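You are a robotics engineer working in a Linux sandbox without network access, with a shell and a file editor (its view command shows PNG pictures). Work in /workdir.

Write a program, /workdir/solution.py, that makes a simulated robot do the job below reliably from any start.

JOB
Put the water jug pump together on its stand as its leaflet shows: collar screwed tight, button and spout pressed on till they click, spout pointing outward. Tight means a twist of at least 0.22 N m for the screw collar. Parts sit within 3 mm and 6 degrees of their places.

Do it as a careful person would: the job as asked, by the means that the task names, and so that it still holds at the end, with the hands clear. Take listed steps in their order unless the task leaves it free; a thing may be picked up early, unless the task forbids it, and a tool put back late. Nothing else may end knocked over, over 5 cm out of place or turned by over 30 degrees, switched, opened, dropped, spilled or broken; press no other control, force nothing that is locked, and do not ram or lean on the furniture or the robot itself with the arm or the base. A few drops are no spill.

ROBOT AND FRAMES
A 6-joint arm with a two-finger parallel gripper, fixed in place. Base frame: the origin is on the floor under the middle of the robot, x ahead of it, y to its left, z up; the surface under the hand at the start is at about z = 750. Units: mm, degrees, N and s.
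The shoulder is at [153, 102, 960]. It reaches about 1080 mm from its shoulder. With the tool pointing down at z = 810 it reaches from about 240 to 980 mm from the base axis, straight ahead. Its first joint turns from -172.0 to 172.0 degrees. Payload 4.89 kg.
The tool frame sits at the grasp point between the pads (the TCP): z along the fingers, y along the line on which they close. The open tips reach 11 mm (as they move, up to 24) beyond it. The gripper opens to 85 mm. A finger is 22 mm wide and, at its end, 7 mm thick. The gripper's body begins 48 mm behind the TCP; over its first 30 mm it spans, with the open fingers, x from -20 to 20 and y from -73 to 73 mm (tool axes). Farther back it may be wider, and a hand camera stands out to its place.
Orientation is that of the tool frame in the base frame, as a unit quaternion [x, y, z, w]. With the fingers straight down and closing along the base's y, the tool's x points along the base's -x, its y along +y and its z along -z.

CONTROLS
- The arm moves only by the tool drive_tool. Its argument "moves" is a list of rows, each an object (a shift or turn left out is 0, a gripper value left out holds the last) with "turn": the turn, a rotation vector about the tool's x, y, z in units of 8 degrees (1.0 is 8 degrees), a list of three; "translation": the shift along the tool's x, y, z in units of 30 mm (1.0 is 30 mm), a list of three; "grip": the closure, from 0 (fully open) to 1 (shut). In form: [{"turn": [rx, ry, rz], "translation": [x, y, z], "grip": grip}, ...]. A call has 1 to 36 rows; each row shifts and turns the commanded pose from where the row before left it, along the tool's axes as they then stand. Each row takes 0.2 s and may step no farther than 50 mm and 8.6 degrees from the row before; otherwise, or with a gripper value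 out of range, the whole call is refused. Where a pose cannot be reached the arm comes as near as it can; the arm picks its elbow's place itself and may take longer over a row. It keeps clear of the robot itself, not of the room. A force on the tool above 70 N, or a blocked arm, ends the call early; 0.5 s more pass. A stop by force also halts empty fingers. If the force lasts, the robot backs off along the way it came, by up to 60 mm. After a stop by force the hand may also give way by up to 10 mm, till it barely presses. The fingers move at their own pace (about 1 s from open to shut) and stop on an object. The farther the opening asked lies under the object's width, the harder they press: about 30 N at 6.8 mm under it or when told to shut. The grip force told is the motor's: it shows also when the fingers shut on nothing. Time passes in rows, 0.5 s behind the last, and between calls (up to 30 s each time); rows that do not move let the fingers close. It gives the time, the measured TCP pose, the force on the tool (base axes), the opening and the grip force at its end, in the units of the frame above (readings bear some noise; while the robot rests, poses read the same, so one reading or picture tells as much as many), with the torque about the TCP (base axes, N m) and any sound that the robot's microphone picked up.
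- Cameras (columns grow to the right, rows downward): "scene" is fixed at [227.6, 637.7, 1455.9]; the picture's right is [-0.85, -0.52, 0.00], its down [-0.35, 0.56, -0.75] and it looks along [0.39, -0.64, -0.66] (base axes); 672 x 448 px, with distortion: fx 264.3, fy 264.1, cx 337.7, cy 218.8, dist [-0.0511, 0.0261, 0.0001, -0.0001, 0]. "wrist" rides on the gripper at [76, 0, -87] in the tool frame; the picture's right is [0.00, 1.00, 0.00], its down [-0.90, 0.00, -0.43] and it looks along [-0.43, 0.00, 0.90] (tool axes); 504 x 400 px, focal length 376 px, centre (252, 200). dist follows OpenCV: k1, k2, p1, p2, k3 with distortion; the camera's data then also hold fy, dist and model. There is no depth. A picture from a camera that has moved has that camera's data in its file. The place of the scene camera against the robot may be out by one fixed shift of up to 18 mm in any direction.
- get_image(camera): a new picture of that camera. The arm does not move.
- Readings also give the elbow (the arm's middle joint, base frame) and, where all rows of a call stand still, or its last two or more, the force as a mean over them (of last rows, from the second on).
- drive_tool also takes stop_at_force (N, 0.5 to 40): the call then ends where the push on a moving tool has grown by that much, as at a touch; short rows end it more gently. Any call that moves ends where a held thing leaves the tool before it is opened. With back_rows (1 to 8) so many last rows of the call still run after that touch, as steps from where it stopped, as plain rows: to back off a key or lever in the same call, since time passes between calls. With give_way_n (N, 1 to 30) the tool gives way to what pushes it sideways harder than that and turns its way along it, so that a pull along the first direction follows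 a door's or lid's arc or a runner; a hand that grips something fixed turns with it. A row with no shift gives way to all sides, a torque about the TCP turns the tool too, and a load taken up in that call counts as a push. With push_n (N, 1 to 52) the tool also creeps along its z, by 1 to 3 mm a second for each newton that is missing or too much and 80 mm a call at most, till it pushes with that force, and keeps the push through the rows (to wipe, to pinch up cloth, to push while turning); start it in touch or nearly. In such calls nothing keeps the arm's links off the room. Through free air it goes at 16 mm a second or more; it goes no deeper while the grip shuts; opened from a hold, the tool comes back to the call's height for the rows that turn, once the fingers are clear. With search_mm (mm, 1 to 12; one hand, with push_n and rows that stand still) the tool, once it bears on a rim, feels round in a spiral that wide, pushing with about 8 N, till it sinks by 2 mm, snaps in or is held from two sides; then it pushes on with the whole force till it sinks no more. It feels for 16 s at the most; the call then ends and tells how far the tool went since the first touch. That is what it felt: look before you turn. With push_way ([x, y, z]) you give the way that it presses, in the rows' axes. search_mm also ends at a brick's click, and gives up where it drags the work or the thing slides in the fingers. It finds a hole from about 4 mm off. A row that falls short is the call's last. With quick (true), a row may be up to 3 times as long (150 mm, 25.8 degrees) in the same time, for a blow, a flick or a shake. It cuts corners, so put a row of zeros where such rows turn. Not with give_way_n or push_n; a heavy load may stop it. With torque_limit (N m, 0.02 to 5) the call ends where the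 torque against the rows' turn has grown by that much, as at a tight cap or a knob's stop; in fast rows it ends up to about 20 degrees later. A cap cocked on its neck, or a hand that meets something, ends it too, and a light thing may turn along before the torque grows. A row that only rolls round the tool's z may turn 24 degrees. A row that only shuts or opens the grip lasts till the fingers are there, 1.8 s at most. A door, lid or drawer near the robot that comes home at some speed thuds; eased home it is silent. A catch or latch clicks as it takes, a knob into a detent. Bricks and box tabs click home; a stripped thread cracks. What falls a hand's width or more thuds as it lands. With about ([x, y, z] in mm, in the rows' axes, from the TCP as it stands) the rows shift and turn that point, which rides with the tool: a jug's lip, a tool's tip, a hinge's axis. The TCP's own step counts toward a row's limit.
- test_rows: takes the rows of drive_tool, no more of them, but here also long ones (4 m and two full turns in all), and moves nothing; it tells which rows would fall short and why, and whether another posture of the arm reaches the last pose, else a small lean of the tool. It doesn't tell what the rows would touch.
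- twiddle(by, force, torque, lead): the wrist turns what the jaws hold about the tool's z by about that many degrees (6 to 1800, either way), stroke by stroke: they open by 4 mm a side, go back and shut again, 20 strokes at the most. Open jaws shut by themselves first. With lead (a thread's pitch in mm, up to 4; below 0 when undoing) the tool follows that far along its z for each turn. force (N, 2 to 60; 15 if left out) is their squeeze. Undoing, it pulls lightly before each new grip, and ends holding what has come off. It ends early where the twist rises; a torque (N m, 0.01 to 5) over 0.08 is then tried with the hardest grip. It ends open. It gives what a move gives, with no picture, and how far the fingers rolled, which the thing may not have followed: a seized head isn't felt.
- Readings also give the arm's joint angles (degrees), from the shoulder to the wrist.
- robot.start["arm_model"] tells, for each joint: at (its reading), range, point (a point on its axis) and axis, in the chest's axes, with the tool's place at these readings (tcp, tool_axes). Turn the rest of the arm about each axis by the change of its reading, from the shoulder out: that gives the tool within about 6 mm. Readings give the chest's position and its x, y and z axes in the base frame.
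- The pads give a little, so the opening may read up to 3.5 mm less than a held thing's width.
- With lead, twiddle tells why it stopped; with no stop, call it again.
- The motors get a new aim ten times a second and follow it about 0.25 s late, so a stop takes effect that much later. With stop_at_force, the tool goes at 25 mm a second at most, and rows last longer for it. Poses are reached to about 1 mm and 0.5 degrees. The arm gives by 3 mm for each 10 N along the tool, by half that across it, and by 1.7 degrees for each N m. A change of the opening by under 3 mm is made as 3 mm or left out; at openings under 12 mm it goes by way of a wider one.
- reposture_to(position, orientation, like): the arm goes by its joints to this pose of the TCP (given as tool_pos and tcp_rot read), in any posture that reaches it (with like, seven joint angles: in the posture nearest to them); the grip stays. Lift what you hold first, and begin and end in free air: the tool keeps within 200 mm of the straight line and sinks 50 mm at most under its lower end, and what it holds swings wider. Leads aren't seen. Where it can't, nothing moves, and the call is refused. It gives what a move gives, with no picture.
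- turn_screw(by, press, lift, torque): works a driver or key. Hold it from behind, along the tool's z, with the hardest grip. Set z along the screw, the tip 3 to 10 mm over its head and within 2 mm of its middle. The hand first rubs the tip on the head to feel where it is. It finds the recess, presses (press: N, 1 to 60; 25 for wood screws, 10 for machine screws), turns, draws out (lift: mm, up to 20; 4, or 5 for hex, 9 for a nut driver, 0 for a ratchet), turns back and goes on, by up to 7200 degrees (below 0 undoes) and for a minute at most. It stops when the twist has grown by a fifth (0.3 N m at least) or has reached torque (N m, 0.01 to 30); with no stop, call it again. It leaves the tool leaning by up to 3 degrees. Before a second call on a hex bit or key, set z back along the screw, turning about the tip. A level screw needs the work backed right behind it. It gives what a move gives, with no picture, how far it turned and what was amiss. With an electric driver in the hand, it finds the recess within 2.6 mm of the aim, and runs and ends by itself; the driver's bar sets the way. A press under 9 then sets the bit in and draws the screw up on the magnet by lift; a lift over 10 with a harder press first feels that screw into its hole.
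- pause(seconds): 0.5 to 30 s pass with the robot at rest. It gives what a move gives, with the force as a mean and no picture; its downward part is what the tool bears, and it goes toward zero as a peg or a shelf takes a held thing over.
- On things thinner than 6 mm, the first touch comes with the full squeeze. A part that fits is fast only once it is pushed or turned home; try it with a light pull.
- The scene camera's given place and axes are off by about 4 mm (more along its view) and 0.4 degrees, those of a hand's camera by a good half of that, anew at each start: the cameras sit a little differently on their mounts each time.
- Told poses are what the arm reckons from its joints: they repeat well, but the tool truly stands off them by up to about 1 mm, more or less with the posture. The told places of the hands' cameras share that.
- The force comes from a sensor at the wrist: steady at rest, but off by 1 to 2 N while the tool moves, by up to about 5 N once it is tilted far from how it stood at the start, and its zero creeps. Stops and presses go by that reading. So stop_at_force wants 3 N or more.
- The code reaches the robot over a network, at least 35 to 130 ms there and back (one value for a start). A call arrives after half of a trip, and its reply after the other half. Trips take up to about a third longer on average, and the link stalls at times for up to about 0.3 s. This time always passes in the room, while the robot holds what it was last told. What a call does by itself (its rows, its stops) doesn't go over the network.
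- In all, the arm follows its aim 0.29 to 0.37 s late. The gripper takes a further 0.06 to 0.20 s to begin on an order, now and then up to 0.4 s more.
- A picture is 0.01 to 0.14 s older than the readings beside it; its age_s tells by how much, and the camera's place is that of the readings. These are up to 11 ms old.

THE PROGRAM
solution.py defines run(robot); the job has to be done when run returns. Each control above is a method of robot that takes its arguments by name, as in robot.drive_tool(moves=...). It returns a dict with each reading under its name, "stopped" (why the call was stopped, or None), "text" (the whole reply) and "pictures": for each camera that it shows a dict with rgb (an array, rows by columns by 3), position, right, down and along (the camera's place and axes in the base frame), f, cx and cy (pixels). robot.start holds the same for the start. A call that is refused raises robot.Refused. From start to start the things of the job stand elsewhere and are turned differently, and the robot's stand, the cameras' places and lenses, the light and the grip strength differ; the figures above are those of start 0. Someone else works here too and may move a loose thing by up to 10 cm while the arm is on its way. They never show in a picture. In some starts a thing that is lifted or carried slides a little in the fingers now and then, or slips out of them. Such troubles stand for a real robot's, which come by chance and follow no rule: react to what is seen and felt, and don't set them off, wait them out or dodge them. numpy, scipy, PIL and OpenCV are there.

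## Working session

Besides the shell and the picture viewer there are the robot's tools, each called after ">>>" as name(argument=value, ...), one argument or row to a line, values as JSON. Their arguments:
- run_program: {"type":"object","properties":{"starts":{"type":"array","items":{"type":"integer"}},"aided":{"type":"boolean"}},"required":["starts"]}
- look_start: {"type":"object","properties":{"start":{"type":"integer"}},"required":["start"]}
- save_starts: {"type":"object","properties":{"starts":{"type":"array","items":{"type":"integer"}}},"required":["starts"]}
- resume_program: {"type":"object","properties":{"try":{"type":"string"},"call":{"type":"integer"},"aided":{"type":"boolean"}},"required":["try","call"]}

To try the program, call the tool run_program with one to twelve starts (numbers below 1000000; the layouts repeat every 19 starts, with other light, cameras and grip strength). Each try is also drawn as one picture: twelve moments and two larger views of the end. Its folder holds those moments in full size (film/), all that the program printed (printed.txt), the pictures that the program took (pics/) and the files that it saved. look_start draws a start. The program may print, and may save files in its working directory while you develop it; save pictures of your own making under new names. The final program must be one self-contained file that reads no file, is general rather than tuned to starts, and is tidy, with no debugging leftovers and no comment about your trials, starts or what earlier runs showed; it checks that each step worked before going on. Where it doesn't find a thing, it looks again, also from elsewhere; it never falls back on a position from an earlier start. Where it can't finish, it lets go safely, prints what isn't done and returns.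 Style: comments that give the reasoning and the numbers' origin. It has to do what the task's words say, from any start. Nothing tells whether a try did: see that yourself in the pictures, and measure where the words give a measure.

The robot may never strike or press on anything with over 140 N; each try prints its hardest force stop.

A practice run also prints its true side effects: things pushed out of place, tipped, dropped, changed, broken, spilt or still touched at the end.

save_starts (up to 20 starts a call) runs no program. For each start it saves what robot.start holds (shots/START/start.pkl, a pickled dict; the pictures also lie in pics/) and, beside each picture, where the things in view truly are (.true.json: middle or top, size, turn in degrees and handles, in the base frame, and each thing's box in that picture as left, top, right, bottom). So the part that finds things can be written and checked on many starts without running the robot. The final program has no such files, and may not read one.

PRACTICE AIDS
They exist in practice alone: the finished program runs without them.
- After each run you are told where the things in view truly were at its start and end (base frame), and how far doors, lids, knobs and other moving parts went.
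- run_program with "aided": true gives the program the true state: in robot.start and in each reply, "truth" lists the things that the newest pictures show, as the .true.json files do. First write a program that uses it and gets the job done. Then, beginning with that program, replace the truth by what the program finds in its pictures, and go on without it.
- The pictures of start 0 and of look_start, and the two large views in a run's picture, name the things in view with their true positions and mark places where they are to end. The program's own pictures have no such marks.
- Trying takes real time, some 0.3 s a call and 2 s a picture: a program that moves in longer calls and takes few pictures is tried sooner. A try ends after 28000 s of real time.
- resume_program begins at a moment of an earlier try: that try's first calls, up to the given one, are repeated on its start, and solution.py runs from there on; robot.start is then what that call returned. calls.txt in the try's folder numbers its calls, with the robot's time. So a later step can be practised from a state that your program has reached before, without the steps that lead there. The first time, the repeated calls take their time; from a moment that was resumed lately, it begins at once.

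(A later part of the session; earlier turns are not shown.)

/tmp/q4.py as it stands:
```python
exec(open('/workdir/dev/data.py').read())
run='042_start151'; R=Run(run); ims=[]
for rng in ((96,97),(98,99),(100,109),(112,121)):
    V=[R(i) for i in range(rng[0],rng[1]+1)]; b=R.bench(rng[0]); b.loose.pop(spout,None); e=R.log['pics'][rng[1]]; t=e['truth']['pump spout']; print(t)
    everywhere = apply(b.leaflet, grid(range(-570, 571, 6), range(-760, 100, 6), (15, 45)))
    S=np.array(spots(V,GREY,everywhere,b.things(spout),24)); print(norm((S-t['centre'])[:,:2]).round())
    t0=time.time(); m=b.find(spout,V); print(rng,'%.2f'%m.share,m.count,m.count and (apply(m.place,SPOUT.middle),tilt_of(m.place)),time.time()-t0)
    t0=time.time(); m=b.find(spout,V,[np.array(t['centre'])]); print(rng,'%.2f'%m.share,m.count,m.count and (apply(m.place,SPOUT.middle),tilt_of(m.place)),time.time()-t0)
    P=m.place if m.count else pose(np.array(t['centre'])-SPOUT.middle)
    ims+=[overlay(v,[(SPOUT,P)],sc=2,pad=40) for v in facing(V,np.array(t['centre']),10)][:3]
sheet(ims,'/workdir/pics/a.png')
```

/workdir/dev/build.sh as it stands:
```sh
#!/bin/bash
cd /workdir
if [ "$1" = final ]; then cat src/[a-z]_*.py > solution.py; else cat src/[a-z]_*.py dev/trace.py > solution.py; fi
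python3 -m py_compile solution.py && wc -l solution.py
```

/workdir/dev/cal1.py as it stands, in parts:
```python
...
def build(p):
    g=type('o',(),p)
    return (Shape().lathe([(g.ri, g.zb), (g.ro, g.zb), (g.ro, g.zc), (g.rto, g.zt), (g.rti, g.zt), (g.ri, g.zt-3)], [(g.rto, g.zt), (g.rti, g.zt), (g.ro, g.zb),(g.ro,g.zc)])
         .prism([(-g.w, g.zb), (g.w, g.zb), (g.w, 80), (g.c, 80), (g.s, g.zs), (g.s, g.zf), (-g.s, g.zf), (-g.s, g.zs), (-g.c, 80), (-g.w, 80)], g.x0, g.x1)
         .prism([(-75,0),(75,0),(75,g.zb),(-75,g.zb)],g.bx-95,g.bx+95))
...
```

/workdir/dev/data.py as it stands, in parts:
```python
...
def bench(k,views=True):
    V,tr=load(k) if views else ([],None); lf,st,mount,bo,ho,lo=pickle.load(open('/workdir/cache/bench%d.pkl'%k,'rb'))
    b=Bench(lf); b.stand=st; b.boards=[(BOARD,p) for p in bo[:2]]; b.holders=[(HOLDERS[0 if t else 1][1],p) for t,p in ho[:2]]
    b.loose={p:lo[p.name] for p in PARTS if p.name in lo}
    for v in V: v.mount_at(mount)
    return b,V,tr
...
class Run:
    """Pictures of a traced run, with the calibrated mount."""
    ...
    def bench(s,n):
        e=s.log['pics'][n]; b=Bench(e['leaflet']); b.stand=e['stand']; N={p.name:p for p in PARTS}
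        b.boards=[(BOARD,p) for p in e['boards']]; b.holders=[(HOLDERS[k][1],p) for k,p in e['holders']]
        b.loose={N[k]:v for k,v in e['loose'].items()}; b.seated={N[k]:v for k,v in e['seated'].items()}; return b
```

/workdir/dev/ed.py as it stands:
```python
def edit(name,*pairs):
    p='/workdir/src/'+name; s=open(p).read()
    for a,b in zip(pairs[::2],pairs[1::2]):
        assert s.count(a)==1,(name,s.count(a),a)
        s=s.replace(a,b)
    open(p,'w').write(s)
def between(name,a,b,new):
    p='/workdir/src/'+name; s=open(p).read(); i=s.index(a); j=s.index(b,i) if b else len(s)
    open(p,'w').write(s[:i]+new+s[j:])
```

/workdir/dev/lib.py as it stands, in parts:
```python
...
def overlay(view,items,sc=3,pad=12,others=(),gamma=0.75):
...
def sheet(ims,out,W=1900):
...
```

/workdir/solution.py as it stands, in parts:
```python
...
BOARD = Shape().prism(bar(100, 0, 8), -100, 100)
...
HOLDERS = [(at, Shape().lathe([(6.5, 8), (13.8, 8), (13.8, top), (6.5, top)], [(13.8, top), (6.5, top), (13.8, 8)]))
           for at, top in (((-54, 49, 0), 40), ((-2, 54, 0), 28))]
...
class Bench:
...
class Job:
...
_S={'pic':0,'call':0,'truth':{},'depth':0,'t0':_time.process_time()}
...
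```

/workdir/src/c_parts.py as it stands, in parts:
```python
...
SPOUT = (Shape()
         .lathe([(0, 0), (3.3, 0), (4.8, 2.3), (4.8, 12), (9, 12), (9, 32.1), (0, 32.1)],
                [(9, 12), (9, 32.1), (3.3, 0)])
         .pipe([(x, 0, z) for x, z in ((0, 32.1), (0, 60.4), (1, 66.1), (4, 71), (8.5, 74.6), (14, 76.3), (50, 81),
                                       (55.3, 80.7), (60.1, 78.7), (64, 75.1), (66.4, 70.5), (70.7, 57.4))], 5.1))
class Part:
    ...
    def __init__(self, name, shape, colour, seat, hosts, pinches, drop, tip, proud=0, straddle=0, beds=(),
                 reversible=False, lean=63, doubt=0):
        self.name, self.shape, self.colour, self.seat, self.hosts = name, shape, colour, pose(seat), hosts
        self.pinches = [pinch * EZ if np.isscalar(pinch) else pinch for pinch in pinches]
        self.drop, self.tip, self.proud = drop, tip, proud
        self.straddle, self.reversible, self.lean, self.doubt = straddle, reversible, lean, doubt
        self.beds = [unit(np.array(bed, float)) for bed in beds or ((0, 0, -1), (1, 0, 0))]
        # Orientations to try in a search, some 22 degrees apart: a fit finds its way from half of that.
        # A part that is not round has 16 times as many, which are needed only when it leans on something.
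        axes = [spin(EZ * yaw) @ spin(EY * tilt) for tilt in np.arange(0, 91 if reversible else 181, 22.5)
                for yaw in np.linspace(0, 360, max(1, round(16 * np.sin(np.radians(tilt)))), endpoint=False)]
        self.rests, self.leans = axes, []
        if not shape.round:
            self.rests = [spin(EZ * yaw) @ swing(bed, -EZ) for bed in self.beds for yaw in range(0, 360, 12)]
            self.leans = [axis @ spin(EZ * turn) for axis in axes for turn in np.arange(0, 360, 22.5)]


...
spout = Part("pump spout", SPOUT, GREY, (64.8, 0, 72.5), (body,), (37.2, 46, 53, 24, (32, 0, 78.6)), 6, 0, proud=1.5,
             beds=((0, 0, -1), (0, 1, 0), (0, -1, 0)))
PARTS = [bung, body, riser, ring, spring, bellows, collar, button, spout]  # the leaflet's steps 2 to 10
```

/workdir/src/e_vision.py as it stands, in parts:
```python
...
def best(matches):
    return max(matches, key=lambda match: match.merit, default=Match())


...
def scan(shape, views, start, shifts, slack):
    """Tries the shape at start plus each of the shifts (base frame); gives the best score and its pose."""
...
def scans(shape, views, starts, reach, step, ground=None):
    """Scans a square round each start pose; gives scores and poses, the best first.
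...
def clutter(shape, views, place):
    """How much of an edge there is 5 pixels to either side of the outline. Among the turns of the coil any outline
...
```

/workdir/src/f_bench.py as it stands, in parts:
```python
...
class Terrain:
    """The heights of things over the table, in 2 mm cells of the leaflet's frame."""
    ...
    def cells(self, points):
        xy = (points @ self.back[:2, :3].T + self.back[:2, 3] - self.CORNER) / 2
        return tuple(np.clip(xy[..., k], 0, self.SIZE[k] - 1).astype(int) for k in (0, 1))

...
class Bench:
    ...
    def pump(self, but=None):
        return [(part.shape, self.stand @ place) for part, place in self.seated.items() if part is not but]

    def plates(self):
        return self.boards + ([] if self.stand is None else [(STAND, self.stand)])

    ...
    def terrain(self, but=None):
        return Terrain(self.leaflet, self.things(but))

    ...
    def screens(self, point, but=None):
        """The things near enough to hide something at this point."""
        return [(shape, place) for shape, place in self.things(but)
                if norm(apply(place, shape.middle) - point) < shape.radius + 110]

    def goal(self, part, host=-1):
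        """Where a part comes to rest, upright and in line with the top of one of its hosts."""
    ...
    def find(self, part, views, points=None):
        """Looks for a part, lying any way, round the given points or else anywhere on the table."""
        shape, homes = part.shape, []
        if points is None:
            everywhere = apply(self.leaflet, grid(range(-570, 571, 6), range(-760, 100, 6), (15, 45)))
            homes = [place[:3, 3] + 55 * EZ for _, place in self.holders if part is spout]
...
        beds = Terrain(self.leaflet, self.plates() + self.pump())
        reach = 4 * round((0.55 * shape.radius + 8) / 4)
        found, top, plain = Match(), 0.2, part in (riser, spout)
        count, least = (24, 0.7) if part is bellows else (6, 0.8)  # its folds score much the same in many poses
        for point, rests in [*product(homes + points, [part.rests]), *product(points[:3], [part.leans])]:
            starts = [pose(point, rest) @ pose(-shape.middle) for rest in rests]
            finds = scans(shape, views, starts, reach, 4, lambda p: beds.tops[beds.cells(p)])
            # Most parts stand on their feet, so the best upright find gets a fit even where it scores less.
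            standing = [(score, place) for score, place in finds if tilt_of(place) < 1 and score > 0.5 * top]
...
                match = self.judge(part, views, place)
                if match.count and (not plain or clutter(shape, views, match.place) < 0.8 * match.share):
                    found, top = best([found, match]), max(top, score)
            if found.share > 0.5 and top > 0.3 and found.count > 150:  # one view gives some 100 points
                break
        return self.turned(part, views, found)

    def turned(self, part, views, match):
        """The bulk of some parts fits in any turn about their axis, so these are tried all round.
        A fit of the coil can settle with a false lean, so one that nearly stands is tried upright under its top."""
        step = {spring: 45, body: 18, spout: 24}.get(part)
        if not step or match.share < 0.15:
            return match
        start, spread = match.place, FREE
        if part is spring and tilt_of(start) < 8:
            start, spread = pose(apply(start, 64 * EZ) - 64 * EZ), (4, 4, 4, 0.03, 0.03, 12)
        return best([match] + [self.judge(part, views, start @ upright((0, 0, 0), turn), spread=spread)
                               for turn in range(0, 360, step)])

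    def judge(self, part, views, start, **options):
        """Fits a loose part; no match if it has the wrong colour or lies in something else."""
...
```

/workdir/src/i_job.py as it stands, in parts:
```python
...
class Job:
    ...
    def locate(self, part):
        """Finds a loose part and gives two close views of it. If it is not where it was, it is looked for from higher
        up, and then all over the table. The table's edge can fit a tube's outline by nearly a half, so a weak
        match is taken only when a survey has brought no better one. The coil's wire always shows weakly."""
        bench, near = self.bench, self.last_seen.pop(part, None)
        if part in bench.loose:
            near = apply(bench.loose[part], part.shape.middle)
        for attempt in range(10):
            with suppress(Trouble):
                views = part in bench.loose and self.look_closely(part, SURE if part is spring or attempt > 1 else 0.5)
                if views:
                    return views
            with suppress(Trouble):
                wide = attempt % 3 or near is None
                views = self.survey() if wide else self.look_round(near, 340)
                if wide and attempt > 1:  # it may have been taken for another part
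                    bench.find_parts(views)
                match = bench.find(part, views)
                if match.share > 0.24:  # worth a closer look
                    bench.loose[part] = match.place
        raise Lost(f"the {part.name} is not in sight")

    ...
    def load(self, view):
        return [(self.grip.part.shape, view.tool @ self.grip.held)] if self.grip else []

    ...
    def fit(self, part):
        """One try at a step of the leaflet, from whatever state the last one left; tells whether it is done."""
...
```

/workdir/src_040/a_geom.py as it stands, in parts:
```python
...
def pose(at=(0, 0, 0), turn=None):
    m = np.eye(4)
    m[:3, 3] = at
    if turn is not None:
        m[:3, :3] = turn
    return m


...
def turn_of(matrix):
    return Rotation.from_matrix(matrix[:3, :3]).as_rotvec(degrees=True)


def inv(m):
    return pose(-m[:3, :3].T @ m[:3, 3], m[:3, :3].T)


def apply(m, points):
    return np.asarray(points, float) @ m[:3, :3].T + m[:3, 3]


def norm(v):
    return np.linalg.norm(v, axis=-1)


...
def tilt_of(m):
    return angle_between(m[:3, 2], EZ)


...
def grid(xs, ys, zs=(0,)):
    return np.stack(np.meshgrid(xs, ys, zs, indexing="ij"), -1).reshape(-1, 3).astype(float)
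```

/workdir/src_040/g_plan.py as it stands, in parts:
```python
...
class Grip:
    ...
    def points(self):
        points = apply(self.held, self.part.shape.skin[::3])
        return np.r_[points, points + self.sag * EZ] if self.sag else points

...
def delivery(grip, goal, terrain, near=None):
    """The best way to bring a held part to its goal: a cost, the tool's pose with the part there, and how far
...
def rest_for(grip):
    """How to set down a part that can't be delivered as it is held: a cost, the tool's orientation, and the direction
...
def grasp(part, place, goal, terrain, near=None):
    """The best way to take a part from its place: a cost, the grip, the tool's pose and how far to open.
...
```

View /workdir/pics/a.png

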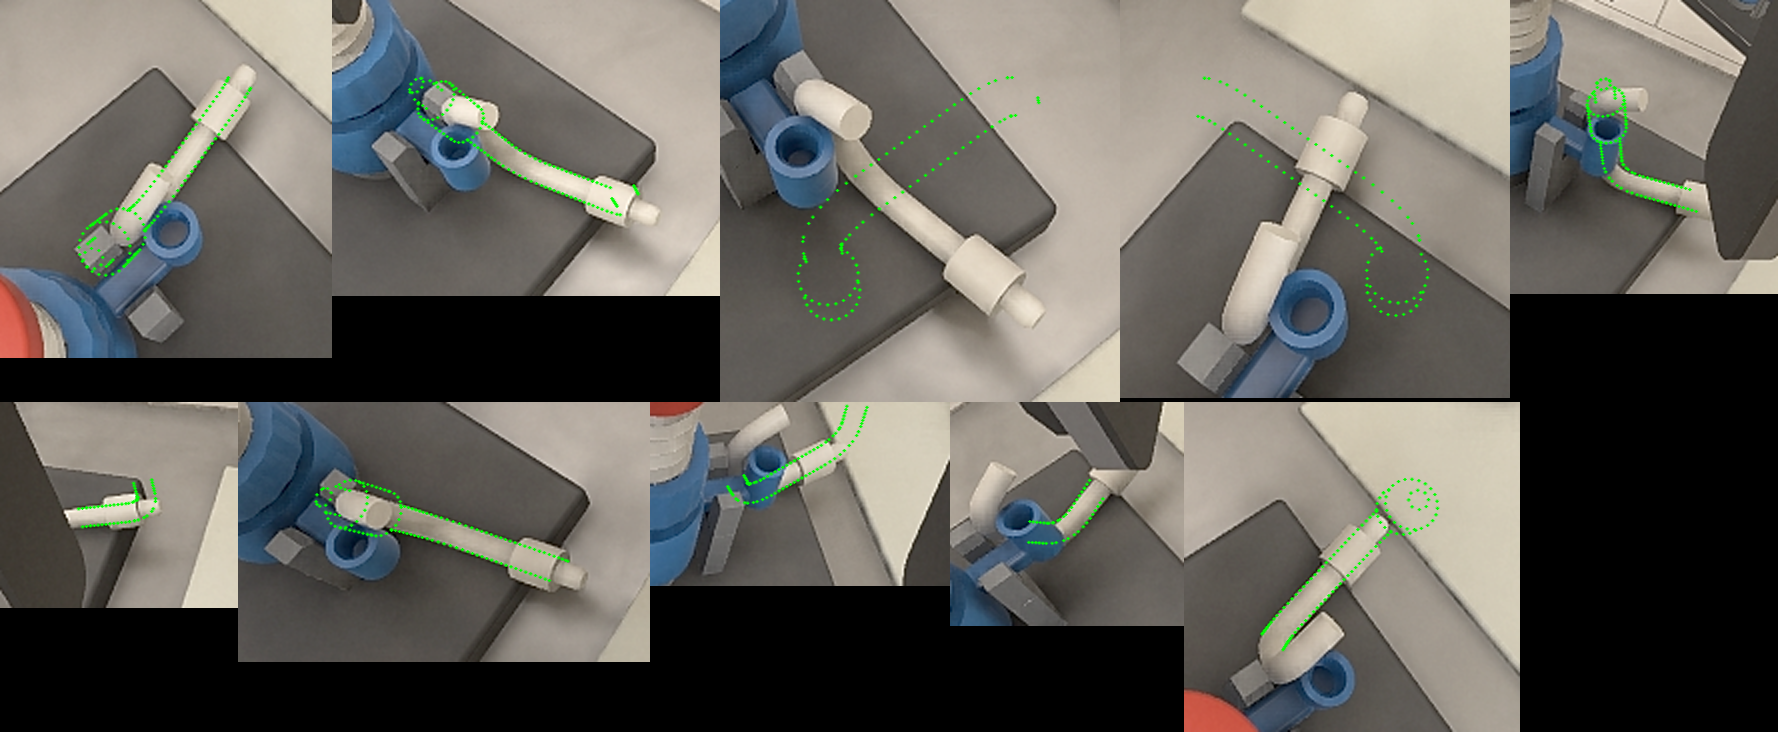

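```bash
cd /workdir && cat > /tmp/q5.py <<'E'
exec(open('/workdir/dev/data.py').read())
run='042_start151'; R=Run(run); ims=[]
V=[R(98),R(99)]; b=R.bench(98); b.loose.pop(spout,None); c=np.array([627.,-1,814])
cand=[]
for rest in spout.leans:
    if abs(tilt_of(pose(turn=rest))-95)<20 and rest[2,0]>0.8:
        cand.append(scan(SPOUT,V,pose(c,rest)@pose(-SPOUT.middle),grid(*[np.arange(-8,9,4)]*3),1))
cand.sort(key=lambda f:-f[0])
M=best(b.judge(spout,V,p,reaches=(14,8,5,3,2,2)) for s,p in cand[:12]); print(M.share,M.count,M.place); T=M.place
F=best(fit(SPOUT,V,p,reaches=(20,14,8,5,3,2,2),others=b.screens(c)) for s,p in cand[:12]); print(F.share,F.count,F.place); T=F.place
pickle.dump(T,open('/tmp/T.pkl','wb'))
print('judge true',b.judge(spout,V,T).share,'clutter',clutter(SPOUT,V,T))
beds = Terrain(b.leaflet, b.plates() + b.pump())
for rng in ((96,97),(98,99)):
    V=[R(i) for i in rng]
    finds=scans(SPOUT,V,[pose(c,r)@pose(-SPOUT.middle) for r in spout.leans],40,4,lambda p: beds.tops[beds.cells(p)])
    print([round(f[0],2) for f in finds[:10]], 'true',scan(SPOUT,V,T,grid((0,),(0,)),1)[0])
    for k,(s,p) in enumerate(finds):
        a=norm(turn_of(inv(T)@p))
        if a<25: print(k,'%.2f'%s,round(a),apply(p,SPOUT.middle)-apply(T,SPOUT.middle),'%.2f'%b.judge(spout,V,p).share,'%.2f'%b.judge(spout,V,p,reaches=(20,14,8,5,3,2,2)).share)
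sheet([overlay(v,[(SPOUT,T)],sc=2,pad=40) for v in V],'/workdir/pics/a.png')
E
OMP_NUM_THREADS=1 python3 /tmp/q5.py; grep -h -A1 "find pump spout\|find riser" runs/03[0-9]_*/trace.txt runs/042*/trace.txt | grep -B1 " locate" | cut -c1-150
```

```text
0.8408843159039349 223 [[ -0.18   0.97  -0.18 640.56]
 [  0.1    0.2    0.97 -47.44]
 [  0.98   0.16  -0.14 788.68]
 [  0.     0.     0.     1.  ]]
0.8406990254619437 223 [[ -0.18   0.97  -0.18 640.56]
 [  0.1    0.2    0.97 -47.44]
 [  0.98   0.16  -0.14 788.68]
 [  0.     0.     0.     1.  ]]
judge true 0.8412560875725749 clutter 0.3019341829075999
[np.float64(0.35), np.float64(0.35), np.float64(0.34), np.float64(0.33), np.float64(0.33), np.float64(0.32), np.float64(0.31), np.float64(0.31), np.float64(0.3), np.float64(0.3)] true 0.4393452380952381
13 0.30 19 [-7.89  9.16 -1.1 ] 0.63 0.64
18 0.28 18 [4.11 5.16 0.83] 0.58 0.58
33 0.25 18 [  0.11 -34.84 -25.8 ] 0.00 0.00
50 0.24 20 [ -3.89  -2.84 -25.8 ] 0.00 0.00
74 0.22 24 [ 12.11 -18.84   0.83] 0.29 0.35
81 0.22 17 [ 12.11   1.16 -23.52] 0.00 0.00
361 0.17 16 [  0.11  25.16 -23.52] 0.00 0.00
[np.float64(0.35), np.float64(0.35), np.float64(0.34), np.float64(0.33), np.float64(0.32), np.float64(0.32), np.float64(0.32), np.float64(0.31), np.float64(0.3), np.float64(0.27)] true 0.4927976190476191
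6 0.32 19 [-7.89  9.16 -1.1 ] 0.50 0.60
15 0.26 18 [4.11 9.16 0.83] 0.57 0.57
42 0.22 18 [  0.11 -10.84 -25.8 ] 0.00 0.00
46 0.22 17 [ 16.11  -2.84 -23.52] 0.00 0.00
58 0.21 24 [ 20.11 -18.84 -22.39] 0.00 0.00
127 0.19 20 [ -3.89  -6.84 -25.8 ] 0.00 0.00
193 0.18 16 [ -3.89   9.16 -23.52] 0.00 0.00
 433 106   68   find pump spout 0.26 [736.1 296.2 829.2] t83.6 y-33
 445 110   71   locate pump spout [997.4 202.5 769.2] t95.4 y-92 ERR [ 2.7 -0.2 -0.2] tilt 95/95
--
 223  48   50   find riser tube 0.41 [702.5  49.  752.8] t1.9 y-0
 223  48   50   locate riser tube [702.2  49.3 758.2] t0.2 y0 ERR [ 0.1 -0.8  0.2] tilt 0/0
--
 524 113   69   find pump spout 0.42 [ 673.  -319.7  756.3] t3.5 y-88
 524 113   69   locate pump spout [ 670.1 -314.5  762.5] t2.3 y-90 ERR [ 0.2 -0.5 -2.2] tilt 2/2
--
 391  95   65   find pump spout 0.36 [940.  168.3 759. ] t3.7 y-38
 391  95   65   locate pump spout [934.5 171.4 766.7] t2.3 y-40 ERR [ 0.  -0.1  0.2] tilt 2/2
--
 408  89   62   find pump spout 0.42 [ 714.9 -176.6  761.9] t3.1 y-92
 408  89   62   locate pump spout [ 711.2 -168.7  767.8] t6.0 y-93 ERR [-1.   1.1 -0.7] tilt 6/2
--
 407  97   79   find riser tube 0.00 
 407  97   79   locate riser tube [733.7  29.7 769.5] t71.3 y-34 ERR [ 0.5 -0.2 -4.5] tilt 71/83
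--
 394  91   72   find pump spout 0.41 [ 687.5 -356.9  768.4] t4.9 y88
 394  91   72   locate pump spout [ 691.3 -279.8  765.8] t2.1 y-92 ERR [-1.  -0.4 -0.6] tilt 2/2
--
 396  93   67   find pump spout 0.44 [934.5 172.  758.1] t1.8 y-37
 396  93   67   locate pump spout [934.8 172.2 767. ] t2.1 y-40 ERR [0.3 0.9 0.7] tilt 2/2
--
 457 108   76     find pump spout 0.43 [771.  306.  821.6] t0.7 y-131
 457 108   76     locate pump spout [770.9 305.8 823.2] t0.4 y-140 ERR [ 0.7  0.8 -0.7] tilt 0/0
--
 549 120   97   find pump spout 0.00 
 561 124   99   locate pump spout [ 506.8 -474.8  761.9] t94.7 y109 ERR [-1.3 -0.7  0.7] tilt 95/95
--
 118  39   62   find riser tube 0.44 [795.6 310.1 763. ] t24.7 y-120
 118  39   62   locate riser tube [787.1 291.3 758.6] t0.1 y0 ERR [-0.9  0.4  0.6] tilt 0/0
--
 368  85   68   find pump spout 0.39 [ 769.8 -413.9  757.3] t3.5 y-84
 368  85   68   locate pump spout [ 770.2 -413.7  766.1] t3.0 y-90 ERR [ 0.5  0.1 -0.7] tilt 3/2
--
 401  91   69   find pump spout 0.43 [ 736.1 -440.1  757.1] t2.7 y-87
 401  91   70   locate pump spout [ 735.9 -433.9  765.6] t2.8 y-88 ERR [-0.5  1.1 -1.1] tilt 3/2
--
 119  40   77   find riser tube 0.42 [573.6 135.8 754.1] t19.4 y-180
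 119  40   77   locate riser tube [573.6 135.8 754.1] t19.4 y-180 ERR [4.3 1.2 2.2] tilt 19/0
--
 132  42   64   find riser tube 0.33 [290.6 260.7 765.6] t90.7 y90
 144  46   69   locate riser tube [287.3 461.8 757. ] t89.2 y90 ERR [-500.8  204.8  -34.6] tilt 89/0
--
 175  53   73   find riser tube 0.36 [284.  285.3 761.1] t74.9 y96
 175  53   73   locate riser tube [284.  285.3 761.1] t74.9 y96 ERR [-507.5   26.9  -22. ] tilt 75/0
--
 189  56   74   find riser tube 0.42 [288.2 354.3 756.3] t90.0 y62
 189  56   74   locate riser tube [288.2 354.3 756.3] t90.0 y62 ERR [-499.8   29.3  -35.7] tilt 90/0
--
 208  59   75   find riser tube 0.37 [285.4 307.4 758.5] t74.0 y96
 208  59   75   locate riser tube [285.4 307.4 758.5] t74.0 y96 ERR [-505.3   49.   -24.2] tilt 74/0
--
 222  62   76   find riser tube 0.31 [225.6 320.2 762.7] t92.7 y-180
 227  64   81   ! locate riser tube Trouble('no free way')
--
 405 101   91   find pump spout 0.31 [ 693.7 -326.   765.5] t4.1 y90
 405 101   91   locate pump spout [ 697.  -261.3  765.9] t2.5 y-91 ERR [ 0.3  0.8 -0.6] tilt 2/2
--
 493 123  161   find pump spout 0.37 [ 850.2 -152.9  756.5] t89.9 y82
 493 123  161   locate pump spout [ 850.2 -152.9  756.5] t89.9 y82 ERR [ 185.4 -113.2  -60.2] tilt 90/98
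--
 689 204  373   find pump spout 0.33 [ 842.8 -156.7  772.1] t101.6 y74
 694 206  383   ! locate pump spout Lost('the pump spout is not in sight')
```

```bash
cd /workdir && cat > /tmp/q6.py <<'E'
exec(open('/workdir/dev/data.py').read())
import re
out={}
for d in sorted(glob.glob('/workdir/runs/039_*')+glob.glob('/workdir/runs/04[12]_*')):
    run=d.split('/')[-1]; R=Run(run); tr=open(d+'/trace.txt').read(); N={p.name:p for p in PARTS}
    for m in re.finditer(r' *\d+ +(\d+) +\d+ +locate (\w+ \w+) \[',tr):
        k,p=int(m[1]),N[m[2]]
        if k+1 not in R.log['pics']: continue
        b=R.bench(k+1)
        if p not in b.loose: continue
        V=[R(k-1),R(k)]; M=b.judge(p,V,b.loose[p]); out.setdefault(p.name,[]).append((round(M.share,2),run[1:3]+run[9:]))
for k,v in out.items(): print(k,len(v),sorted(v)[:6])
E
OMP_NUM_THREADS=1 python3 /tmp/q6.py
```

```text
neck bung 26 [(0.77, '42163'), (0.8, '39144'), (0.81, '39147'), (0.83, '39139'), (0.83, '39140'), (0.83, '42168')]
pump body 33 [(0.7, '39140'), (0.71, '39147'), (0.71, '39147'), (0.71, '42163'), (0.72, '39139'), (0.72, '39141')]
riser tube 26 [(0.53, '39144'), (0.57, '39140'), (0.57, '39147'), (0.58, '42168'), (0.61, '42163'), (0.63, '42170')]
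valve ring 28 [(0.81, '39139'), (0.83, '42170'), (0.84, '39140'), (0.85, '39143'), (0.85, '42109'), (0.85, '42162')]
pump spring 26 [(0.4, '39147'), (0.41, '39147'), (0.46, '39148'), (0.48, '42167'), (0.5, '39141'), (0.5, '39144')]
pump bellows 30 [(0.55, '41158'), (0.56, '39147'), (0.56, '42163'), (0.57, '39139'), (0.57, '39140'), (0.57, '39144')]
screw collar 26 [(0.72, '42170'), (0.73, '39139'), (0.73, '41158'), (0.74, '42161'), (0.75, '39141'), (0.75, '39142')]
press button 27 [(0.79, '42109'), (0.81, '39140'), (0.84, '42170'), (0.86, '39143'), (0.86, '42165'), (0.88, '39144')]
pump spout 38 [(0.37, '42151'), (0.51, '42165'), (0.52, '39147'), (0.6, '42170'), (0.61, '39145'), (0.61, '42168')]
```

```bash
cd /workdir && cat > /tmp/e.py <<'E'
exec(open('/workdir/dev/ed.py').read())
edit('f_bench.py','''        count, least = (24, 0.7) if part is bellows else (6, 0.8)  # its folds score much the same in many poses
        for point, rests in [*product(homes + points, [part.rests]), *product(points[:3], [part.leans])]:
''','''        by_pump = [point for point in points if norm((point - self.stand[:3, 3])[:2]) < 130]
        for point, rests in [*product(homes + points, [part.rests]), *product(by_pump[:2], [part.leans])]:
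''','''            for score, place in standing[:1] +''','''            # A leaning part, and the bellows with its folds, score much the same in many poses.
            count, least = (24, 0.7) if part is bellows or rests is part.leans else (6, 0.8)
            for score, place in standing[:1] +''')
edit('c_parts.py','which are needed only when it leans on something.','which are needed only where it can lean on the pump.')
edit('i_job.py','SURE if part is spring or attempt > 1 else 0.5','SURE if part is spring or attempt > 4 else 0.5','match is taken only when a survey has brought no better one.','match is taken only when three surveys have brought no better one.')
E
python3 /tmp/e.py; OMP_NUM_THREADS=1 python3 /tmp/q4.py | grep -v "^{\|^\["; cat > /tmp/q7.py <<'E'
exec(open('/workdir/dev/data.py').read())
R=Run('042_start151'); b=R.bench(98); T=pickle.load(open('/tmp/T.pkl','rb')); b.loose[spout]=T
c,g,tcp,o=grasp(spout,T,b.goal(spout),b.terrain(spout)); print(c,o,g and (g.held,g.width,tcp, delivery(g,b.goal(spout),b.terrain(spout)), rest_for(g)))
E
OMP_NUM_THREADS=1 python3 /tmp/q7.py; awk 'length>120' src/*
```

```text
(96, 97) 0.65 242 (array([619.75,  -2.99, 813.09]), 98.76276012888856) 13.755943536758423
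(96, 97) 0.67 233 (array([619.8 ,  -3.02, 813.02]), 98.67106593565003) 5.120465278625488
(98, 99) 0.62 240 (array([618.86,  -3.75, 812.54]), 98.21113767751156) 13.211628913879395
(98, 99) 0.62 240 (array([618.86,  -3.75, 812.55]), 98.1900013196619) 5.575707197189331
(100, 109) 0.63 319 (array([621.59,  -2.45, 815.2 ]), 99.3439262258295) 28.50300407409668
(100, 109) 0.65 311 (array([619.  ,  -3.84, 814.69]), 98.09712580571835) 11.56065058708191
(112, 121) 0.57 289 (array([621.15,  -1.04, 814.27]), 101.763693598685) 35.08249640464783
(112, 121) 0.58 271 (array([631.58,   2.13, 816.4 ]), 102.56559000671602) 11.310463428497314
51.328583272478895 37.97085615355415 (array([[ 0.  ,  0.  , -1.  , 24.  ],
       [ 0.26, -0.97,  0.  ,  0.  ],
       [-0.97, -0.26, -0.  , 20.16],
       [ 0.  ,  0.  ,  0.  ,  1.  ]]), np.float64(17.970856153554152), array([[  0.18,  -0.98,  -0.07, 637.79],
       [ -0.97,  -0.16,  -0.15, -20.99],
       [  0.14,   0.1 ,  -0.99, 805.27],
       [  0.  ,   0.  ,   0.  ,   1.  ]]), None, (40, array([[-1.,  0.,  0.],
       [ 0.,  1.,  0.],
       [ 0.,  0., -1.]]), array([0., 0., 1.])))
```

View /workdir/pics/a.png

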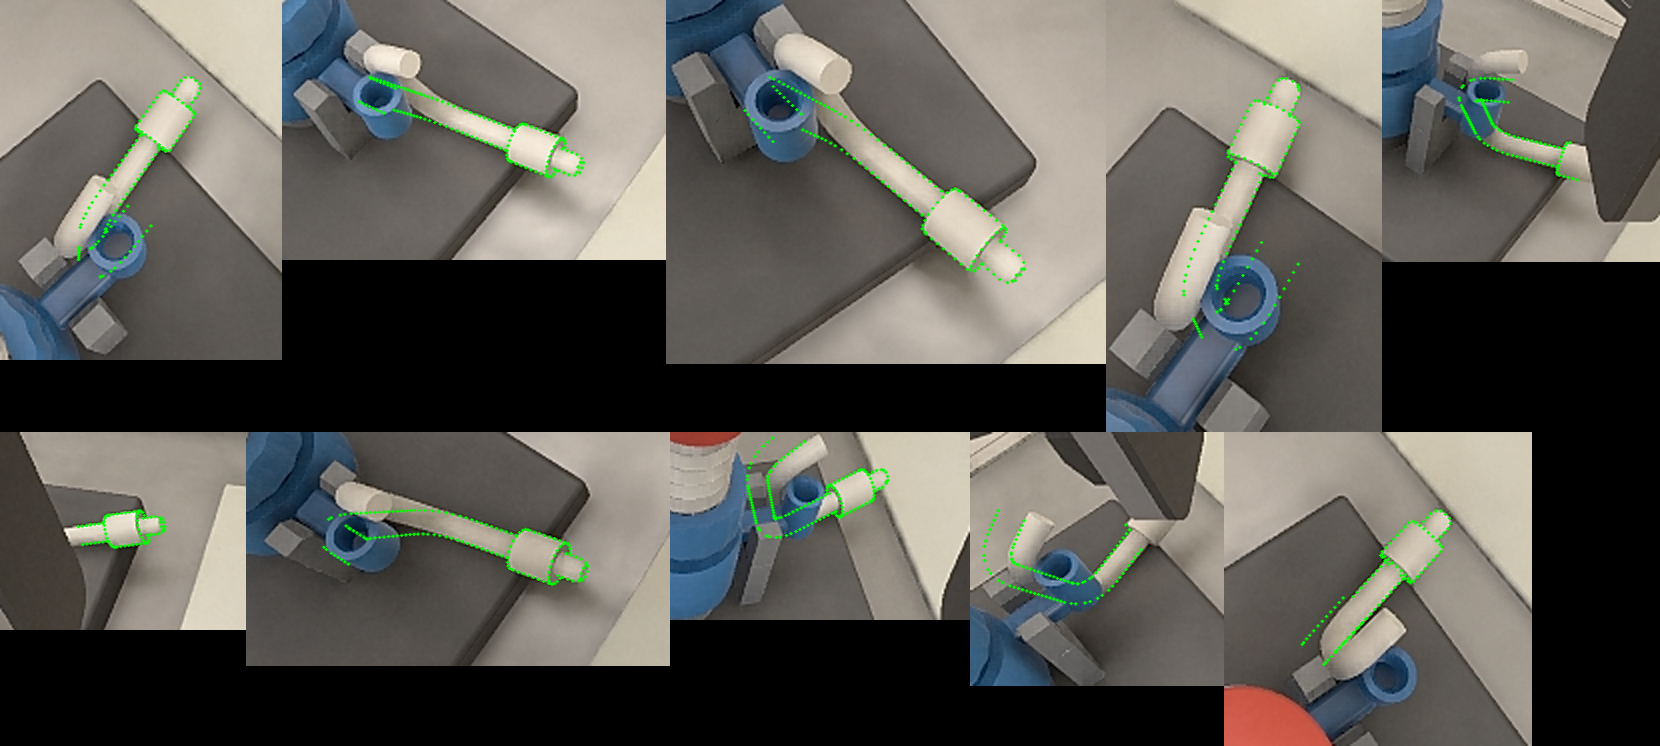

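```bash
cd /workdir && cat > /tmp/e.py <<'E'
exec(open('/workdir/dev/ed.py').read())
edit('f_bench.py','spout: 24}','spout: 9}')
E
python3 /tmp/e.py; OMP_NUM_THREADS=1 python3 /tmp/q4.py | grep -v "^{\|^\["; ls dev; sed -n 418,430p runs/042_start151/calls.txt | cut -c1-120
```

```text
(96, 97) 0.82 235 (array([626.56,  -1.97, 815.38]), 97.96888588844513) 13.41897177696228
(96, 97) 0.82 233 (array([626.59,  -2.02, 815.35]), 97.86771136502632) 5.700464963912964
(98, 99) 0.84 224 (array([626.86,  -2.09, 815.16]), 97.99245113848613) 14.247089862823486
(98, 99) 0.84 224 (array([626.86,  -2.09, 815.16]), 97.99410807243612) 6.002842426300049
(100, 109) 0.77 332 (array([626.46,  -1.8 , 816.72]), 98.8624458244324) 31.85299253463745
(100, 109) 0.77 332 (array([626.46,  -1.8 , 816.72]), 98.84329453876919) 13.429628133773804
(112, 121) 0.69 285 (array([626.65,  -1.78, 815.75]), 98.88341361259077) 37.987319231033325
(112, 121) 0.69 280 (array([626.51,  -0.82, 815.66]), 100.34309893886413) 12.728222131729126
base.py
brief.sh
build.sh
cal0.py
cal1.py
cal2.py
cal3.py
cal4.py
collect.py
crop.py
data.py
ed.py
geo.py
grid.py
lib.py
p1.py
p2.py
p3.py
p4.py
p5.py
p6.py
proto.py
sheet.py
showlog.py
t1.py
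t2.py
t3.py
t64.py
t_cal.py
t_close.py
t_col.py
t_drop.py
t_fall.py
t_find.py
t_held.py
t_inner.py
t_lay.py
t_plan.py
t_slide.py
t_spr.py
t_spr2.py
t_survey.py
t_yaw.py
trace.py
x1.py
418 720.6 s get_image
419 721.7 s drive_tool
420 723.9 s drive_tool
421 725.5 s drive_tool
422 726.9 s drive_tool
423 727.9 s drive_tool
424 729.8 s drive_tool
425 731.7 s drive_tool
426 731.8 s get_image
427 734.7 s drive_tool
428 734.8 s get_image
429 744.6 s drive_tool
430 745.5 s drive_tool
```

```bash
cd /workdir && cat > dev/resume.sh <<'E'
#!/bin/bash
# resume.sh RUN PIC : trace build whose explore restores the state logged at that picture
cd /workdir; dev/build.sh
python3 - "$1" "$2" >> solution.py <<'P'
import pickle,sys,base64
L=pickle.load(open('/workdir/runs/%s/log.pkl'%sys.argv[1],'rb')); e=L['pics'][int(sys.argv[2])]
print('_E,_T,_M=_pickle.loads(__import__("base64").b64decode(%r))'%base64.b64encode(pickle.dumps((e,L['told'],L['mount']))))
print('''def _explore(s):
    e=_E; b=s.bench=Bench(e['leaflet']); b.stand=e['stand']; N={p.name:p for p in PARTS}
    b.boards=[(BOARD,p) for p in e['boards']]; b.holders=[(HOLDERS[k][1],p) for k,p in e['holders']]
    b.loose={N[k]:v for k,v in e['loose'].items()}; b.seated={N[k]:v for k,v in e['seated'].items()}
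    s.arm.told_mount,s.arm.mount=_T,_M; _S['done']=set(b.seated)
Job.explore=_explore
_step=Job.step
Job.step=lambda s,p: p in _S['done'] or _step(s,p)''')
P
E
chmod +x dev/resume.sh; dev/resume.sh 042_start151 96
```

```text
1896 solution.py
```

>>> resume_program(
  try="042_start151",
  call=426,
  aided=true,
)

```text
start 151: the program ran to its end; ended at 960 s after 106 calls; force stops 0; side effects: none; picture: runs/043_start151/film.png
truly, at the start (base frame, mm): pump stand middle [606.0, 75.0, 790.0], turned -92.0 degrees; neck bung middle [741.0, 451.0, 758.0], turned 156.0 degrees; pump body middle [669.0, 328.0, 786.0], turned -5.0 degrees; riser tube middle [366.0, 259.0, 784.0], turned 101.0 degrees; valve ring middle [525.0, 223.0, 761.0], turned 98.0 degrees; pump spring middle [729.0, 147.0, 782.0], turned 75.0 degrees; pump bellows middle [757.0, -66.0, 782.0], turned 107.0 degrees; screw collar middle [607.0, -211.0, 768.0], turned -65.0 degrees; press button middle [467.0, -330.0, 759.0], turned 38.0 degrees; pump spout middle [670.0, -199.0, 808.0], turned -90.0 degrees; spout board middle [615.0, -165.0, 764.0], turned -90.0 degrees
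truly, at the end (base frame, mm): pump stand middle [606.0, 75.0, 790.0], turned -92.0 degrees; pump body middle [606.0, 70.0, 821.0], turned -92.0 degrees; pump bellows middle [607.0, 91.0, 876.0], turned 66.0 degrees; screw collar middle [607.0, 91.0, 847.0], turned 123.0 degrees; press button middle [607.0, 91.0, 908.0], turned 81.0 degrees; pump spout middle [603.0, -6.0, 866.0], turned -92.0 degrees; pump leaflet middle [867.0, 73.0, 883.0], turned -89.0 degrees; pump parts board middle [629.0, 309.0, 770.0], turned -87.0 degrees; spout board middle [615.0, -165.0, 764.0], turned -90.0 degrees
The pump is together.
```

```bash
cd /workdir && cut -c1-170 runs/043_start151/trace.txt; dev/build.sh; cp -r src src_043; sed -n '/def find(self/,/def turned/p' src/f_bench.py
```

```text
   0   0    0 > fit pump spout
  21  10    1   survey  10
  28  12   44   locate pump spout [640.4 -47.5 788.4] t98.5 y148 ERR [-0.2 -0.9  0.3] tilt 99/98
  36  13   45   take pump spout gap 18.0 force 28 slant 90 pose [ -11.   -2.  -10. -111.]
  38  14   45   in_fingers [ 0.1  0.1 -1.5] [ 0.  -0.2  0.1] 0.71 ERR [ 0.5 -0.3  1.3] tilt 99/98
  38  14   45   insert pump spout False at [136.2  38.9  61.4] t98.5 y-121
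  38  14   45   > set_down 
  42  14   46     drive 4 False tcp [ 447.7 -361.4  779.4] F [-0.4, 0.3, 0.4] T [-0.04, -0.05, 0.02] gap 18.0/28.6 stopped in row 25: the force on the tool changed by as 
  44  14   46   set_down  
  44  14   46 fit pump spout False
  44  14   46 > fit pump spout
  51  16   49   locate pump spout [ 426.4 -361.6  761.8] t95.0 y95 ERR [-1.9  1.2  0.4] tilt 95/95
  59  17   49   take pump spout gap 10.3 force 22 slant 45 pose [-41. -40. -33. -34.]
  61  18   49   in_fingers [-0.3  0.3 -2.1] [-0.8 -0.3  0.5] 0.57 ERR [-1.2  1.2  0.9] tilt 94/95
  64  19   49   in_fingers [-0.2 -0.1 -0.7] [-0.4  0.3  0.4] 0.68 ERR [ 0.1 -1.4 -0.4] tilt 1/2
  64  19   49   follow_stand  gone 1.5
  66  20   50   in_fingers [-0.1 -0.1 -0. ] [-0.2 -0.2  0.3] 0.83 ERR [ 0.2 -1.8 -0.8] tilt 0/1
  66  20   50   follow_stand  gone 1.1
  68  20   50   drive 4 False tcp [617.4  12.8 876.4] F [-0.4, -0.4, 0.0] T [-0.06, -0.02, -0.14] gap 10.3/23.2 stopped in row 18: the force on the tool changed by as muc
  68  20   50   insert pump spout True at [65.2  1.5 73.3] t0.1 y-45
  76  22   52   inspect pump spout 0.5 [63.5  1.4 73. ] t0.0 y-46 ERR [-0.2  0.5 -1. ] tilt 0/0
  76  22   52   > correct_spout 
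  80  24   59     locate pump spout [604.8  27.5 823.6] t0.5 y-138 ERR [-0.4  0.5 -0.2] tilt 0/0
  87  25   60     take pump spout gap 10.3 force 28 slant 10 pose [-16.   5.   8. -57.]
  89  25   60     drive 12 True tcp [603.7  19.9 887.8] F [-1.4, -4.3, 11.9] T [0.11, 0.1, 0.04] gap 10.3/28.4  []
  90  25   60     drive 18 True tcp [604.2  19.5 887.5] F [-2.7, -5.4, 16.6] T [0.19, 0.05, 0.01] gap 10.3/28.2  []
  91  25   60     drive 24 True tcp [604.   18.9 886. ] F [-2.3, -9.7, 22.6] T [0.22, 0.03, 0.01] gap 10.3/28.0  ['heard: snap']
  92  25   60     drive 1 True tcp [603.5  20.  887.4] F [1.0, -2.4, 1.7] T [-0.22, -0.04, -0.06] gap 10.3/27.8  []
 100  27   62     inspect pump spout 0.4 [63.5 -0.6 72.9] t0.0 y-1 ERR [-1.3  0.5 -0.1] tilt 0/0
 100  27   62 fit pump spout False
 100  27   62 > fit pump spout
 104  29   64   inspect pump spout -0.4 [63.4 -0.5 72.1] t0.0 y-1 ERR [-1.   0.6 -1. ] tilt 0/0
 104  29   64 fit pump spout True
 106  29   64 end
1896 solution.py
    def find(self, part, views, points=None):
        """Looks for a part, lying any way, round the given points or else anywhere on the table."""
        shape, homes = part.shape, []
        if points is None:
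            everywhere = apply(self.leaflet, grid(range(-570, 571, 6), range(-760, 100, 6), (15, 45)))
            homes = [place[:3, 3] + 55 * EZ for _, place in self.holders if part is spout]
            points = spots(views, part.colour, everywhere, self.things(part), 24 if part.colour == GREY else 10)
        beds = Terrain(self.leaflet, self.plates() + self.pump())
        reach = 4 * round((0.55 * shape.radius + 8) / 4)
        found, top, plain = Match(), 0.2, part in (riser, spout)
        by_pump = [point for point in points if norm((point - self.stand[:3, 3])[:2]) < 130]
        for point, rests in [*product(homes + points, [part.rests]), *product(by_pump[:2], [part.leans])]:
            starts = [pose(point, rest) @ pose(-shape.middle) for rest in rests]
            finds = scans(shape, views, starts, reach, 4, lambda p: beds.tops[beds.cells(p)])
            # Most parts stand on their feet, so the best upright find gets a fit even where it scores less.
            standing = [(score, place) for score, place in finds if tilt_of(place) < 1 and score > 0.5 * top]
            # A leaning part, and the bellows with its folds, score much the same in many poses.
            count, least = (24, 0.7) if part is bellows or rests is part.leans else (6, 0.8)
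            for score, place in standing[:1] + [find for find in finds[:count] if find[0] > least * top]:
                match = self.judge(part, views, place)
                if match.count and (not plain or clutter(shape, views, match.place) < 0.8 * match.share):
                    found, top = best([found, match]), max(top, score)
            if found.share > 0.5 and top > 0.3 and found.count > 150:  # one view gives some 100 points
                break
        return self.turned(part, views, found)

    def turned(self, part, views, match):
```

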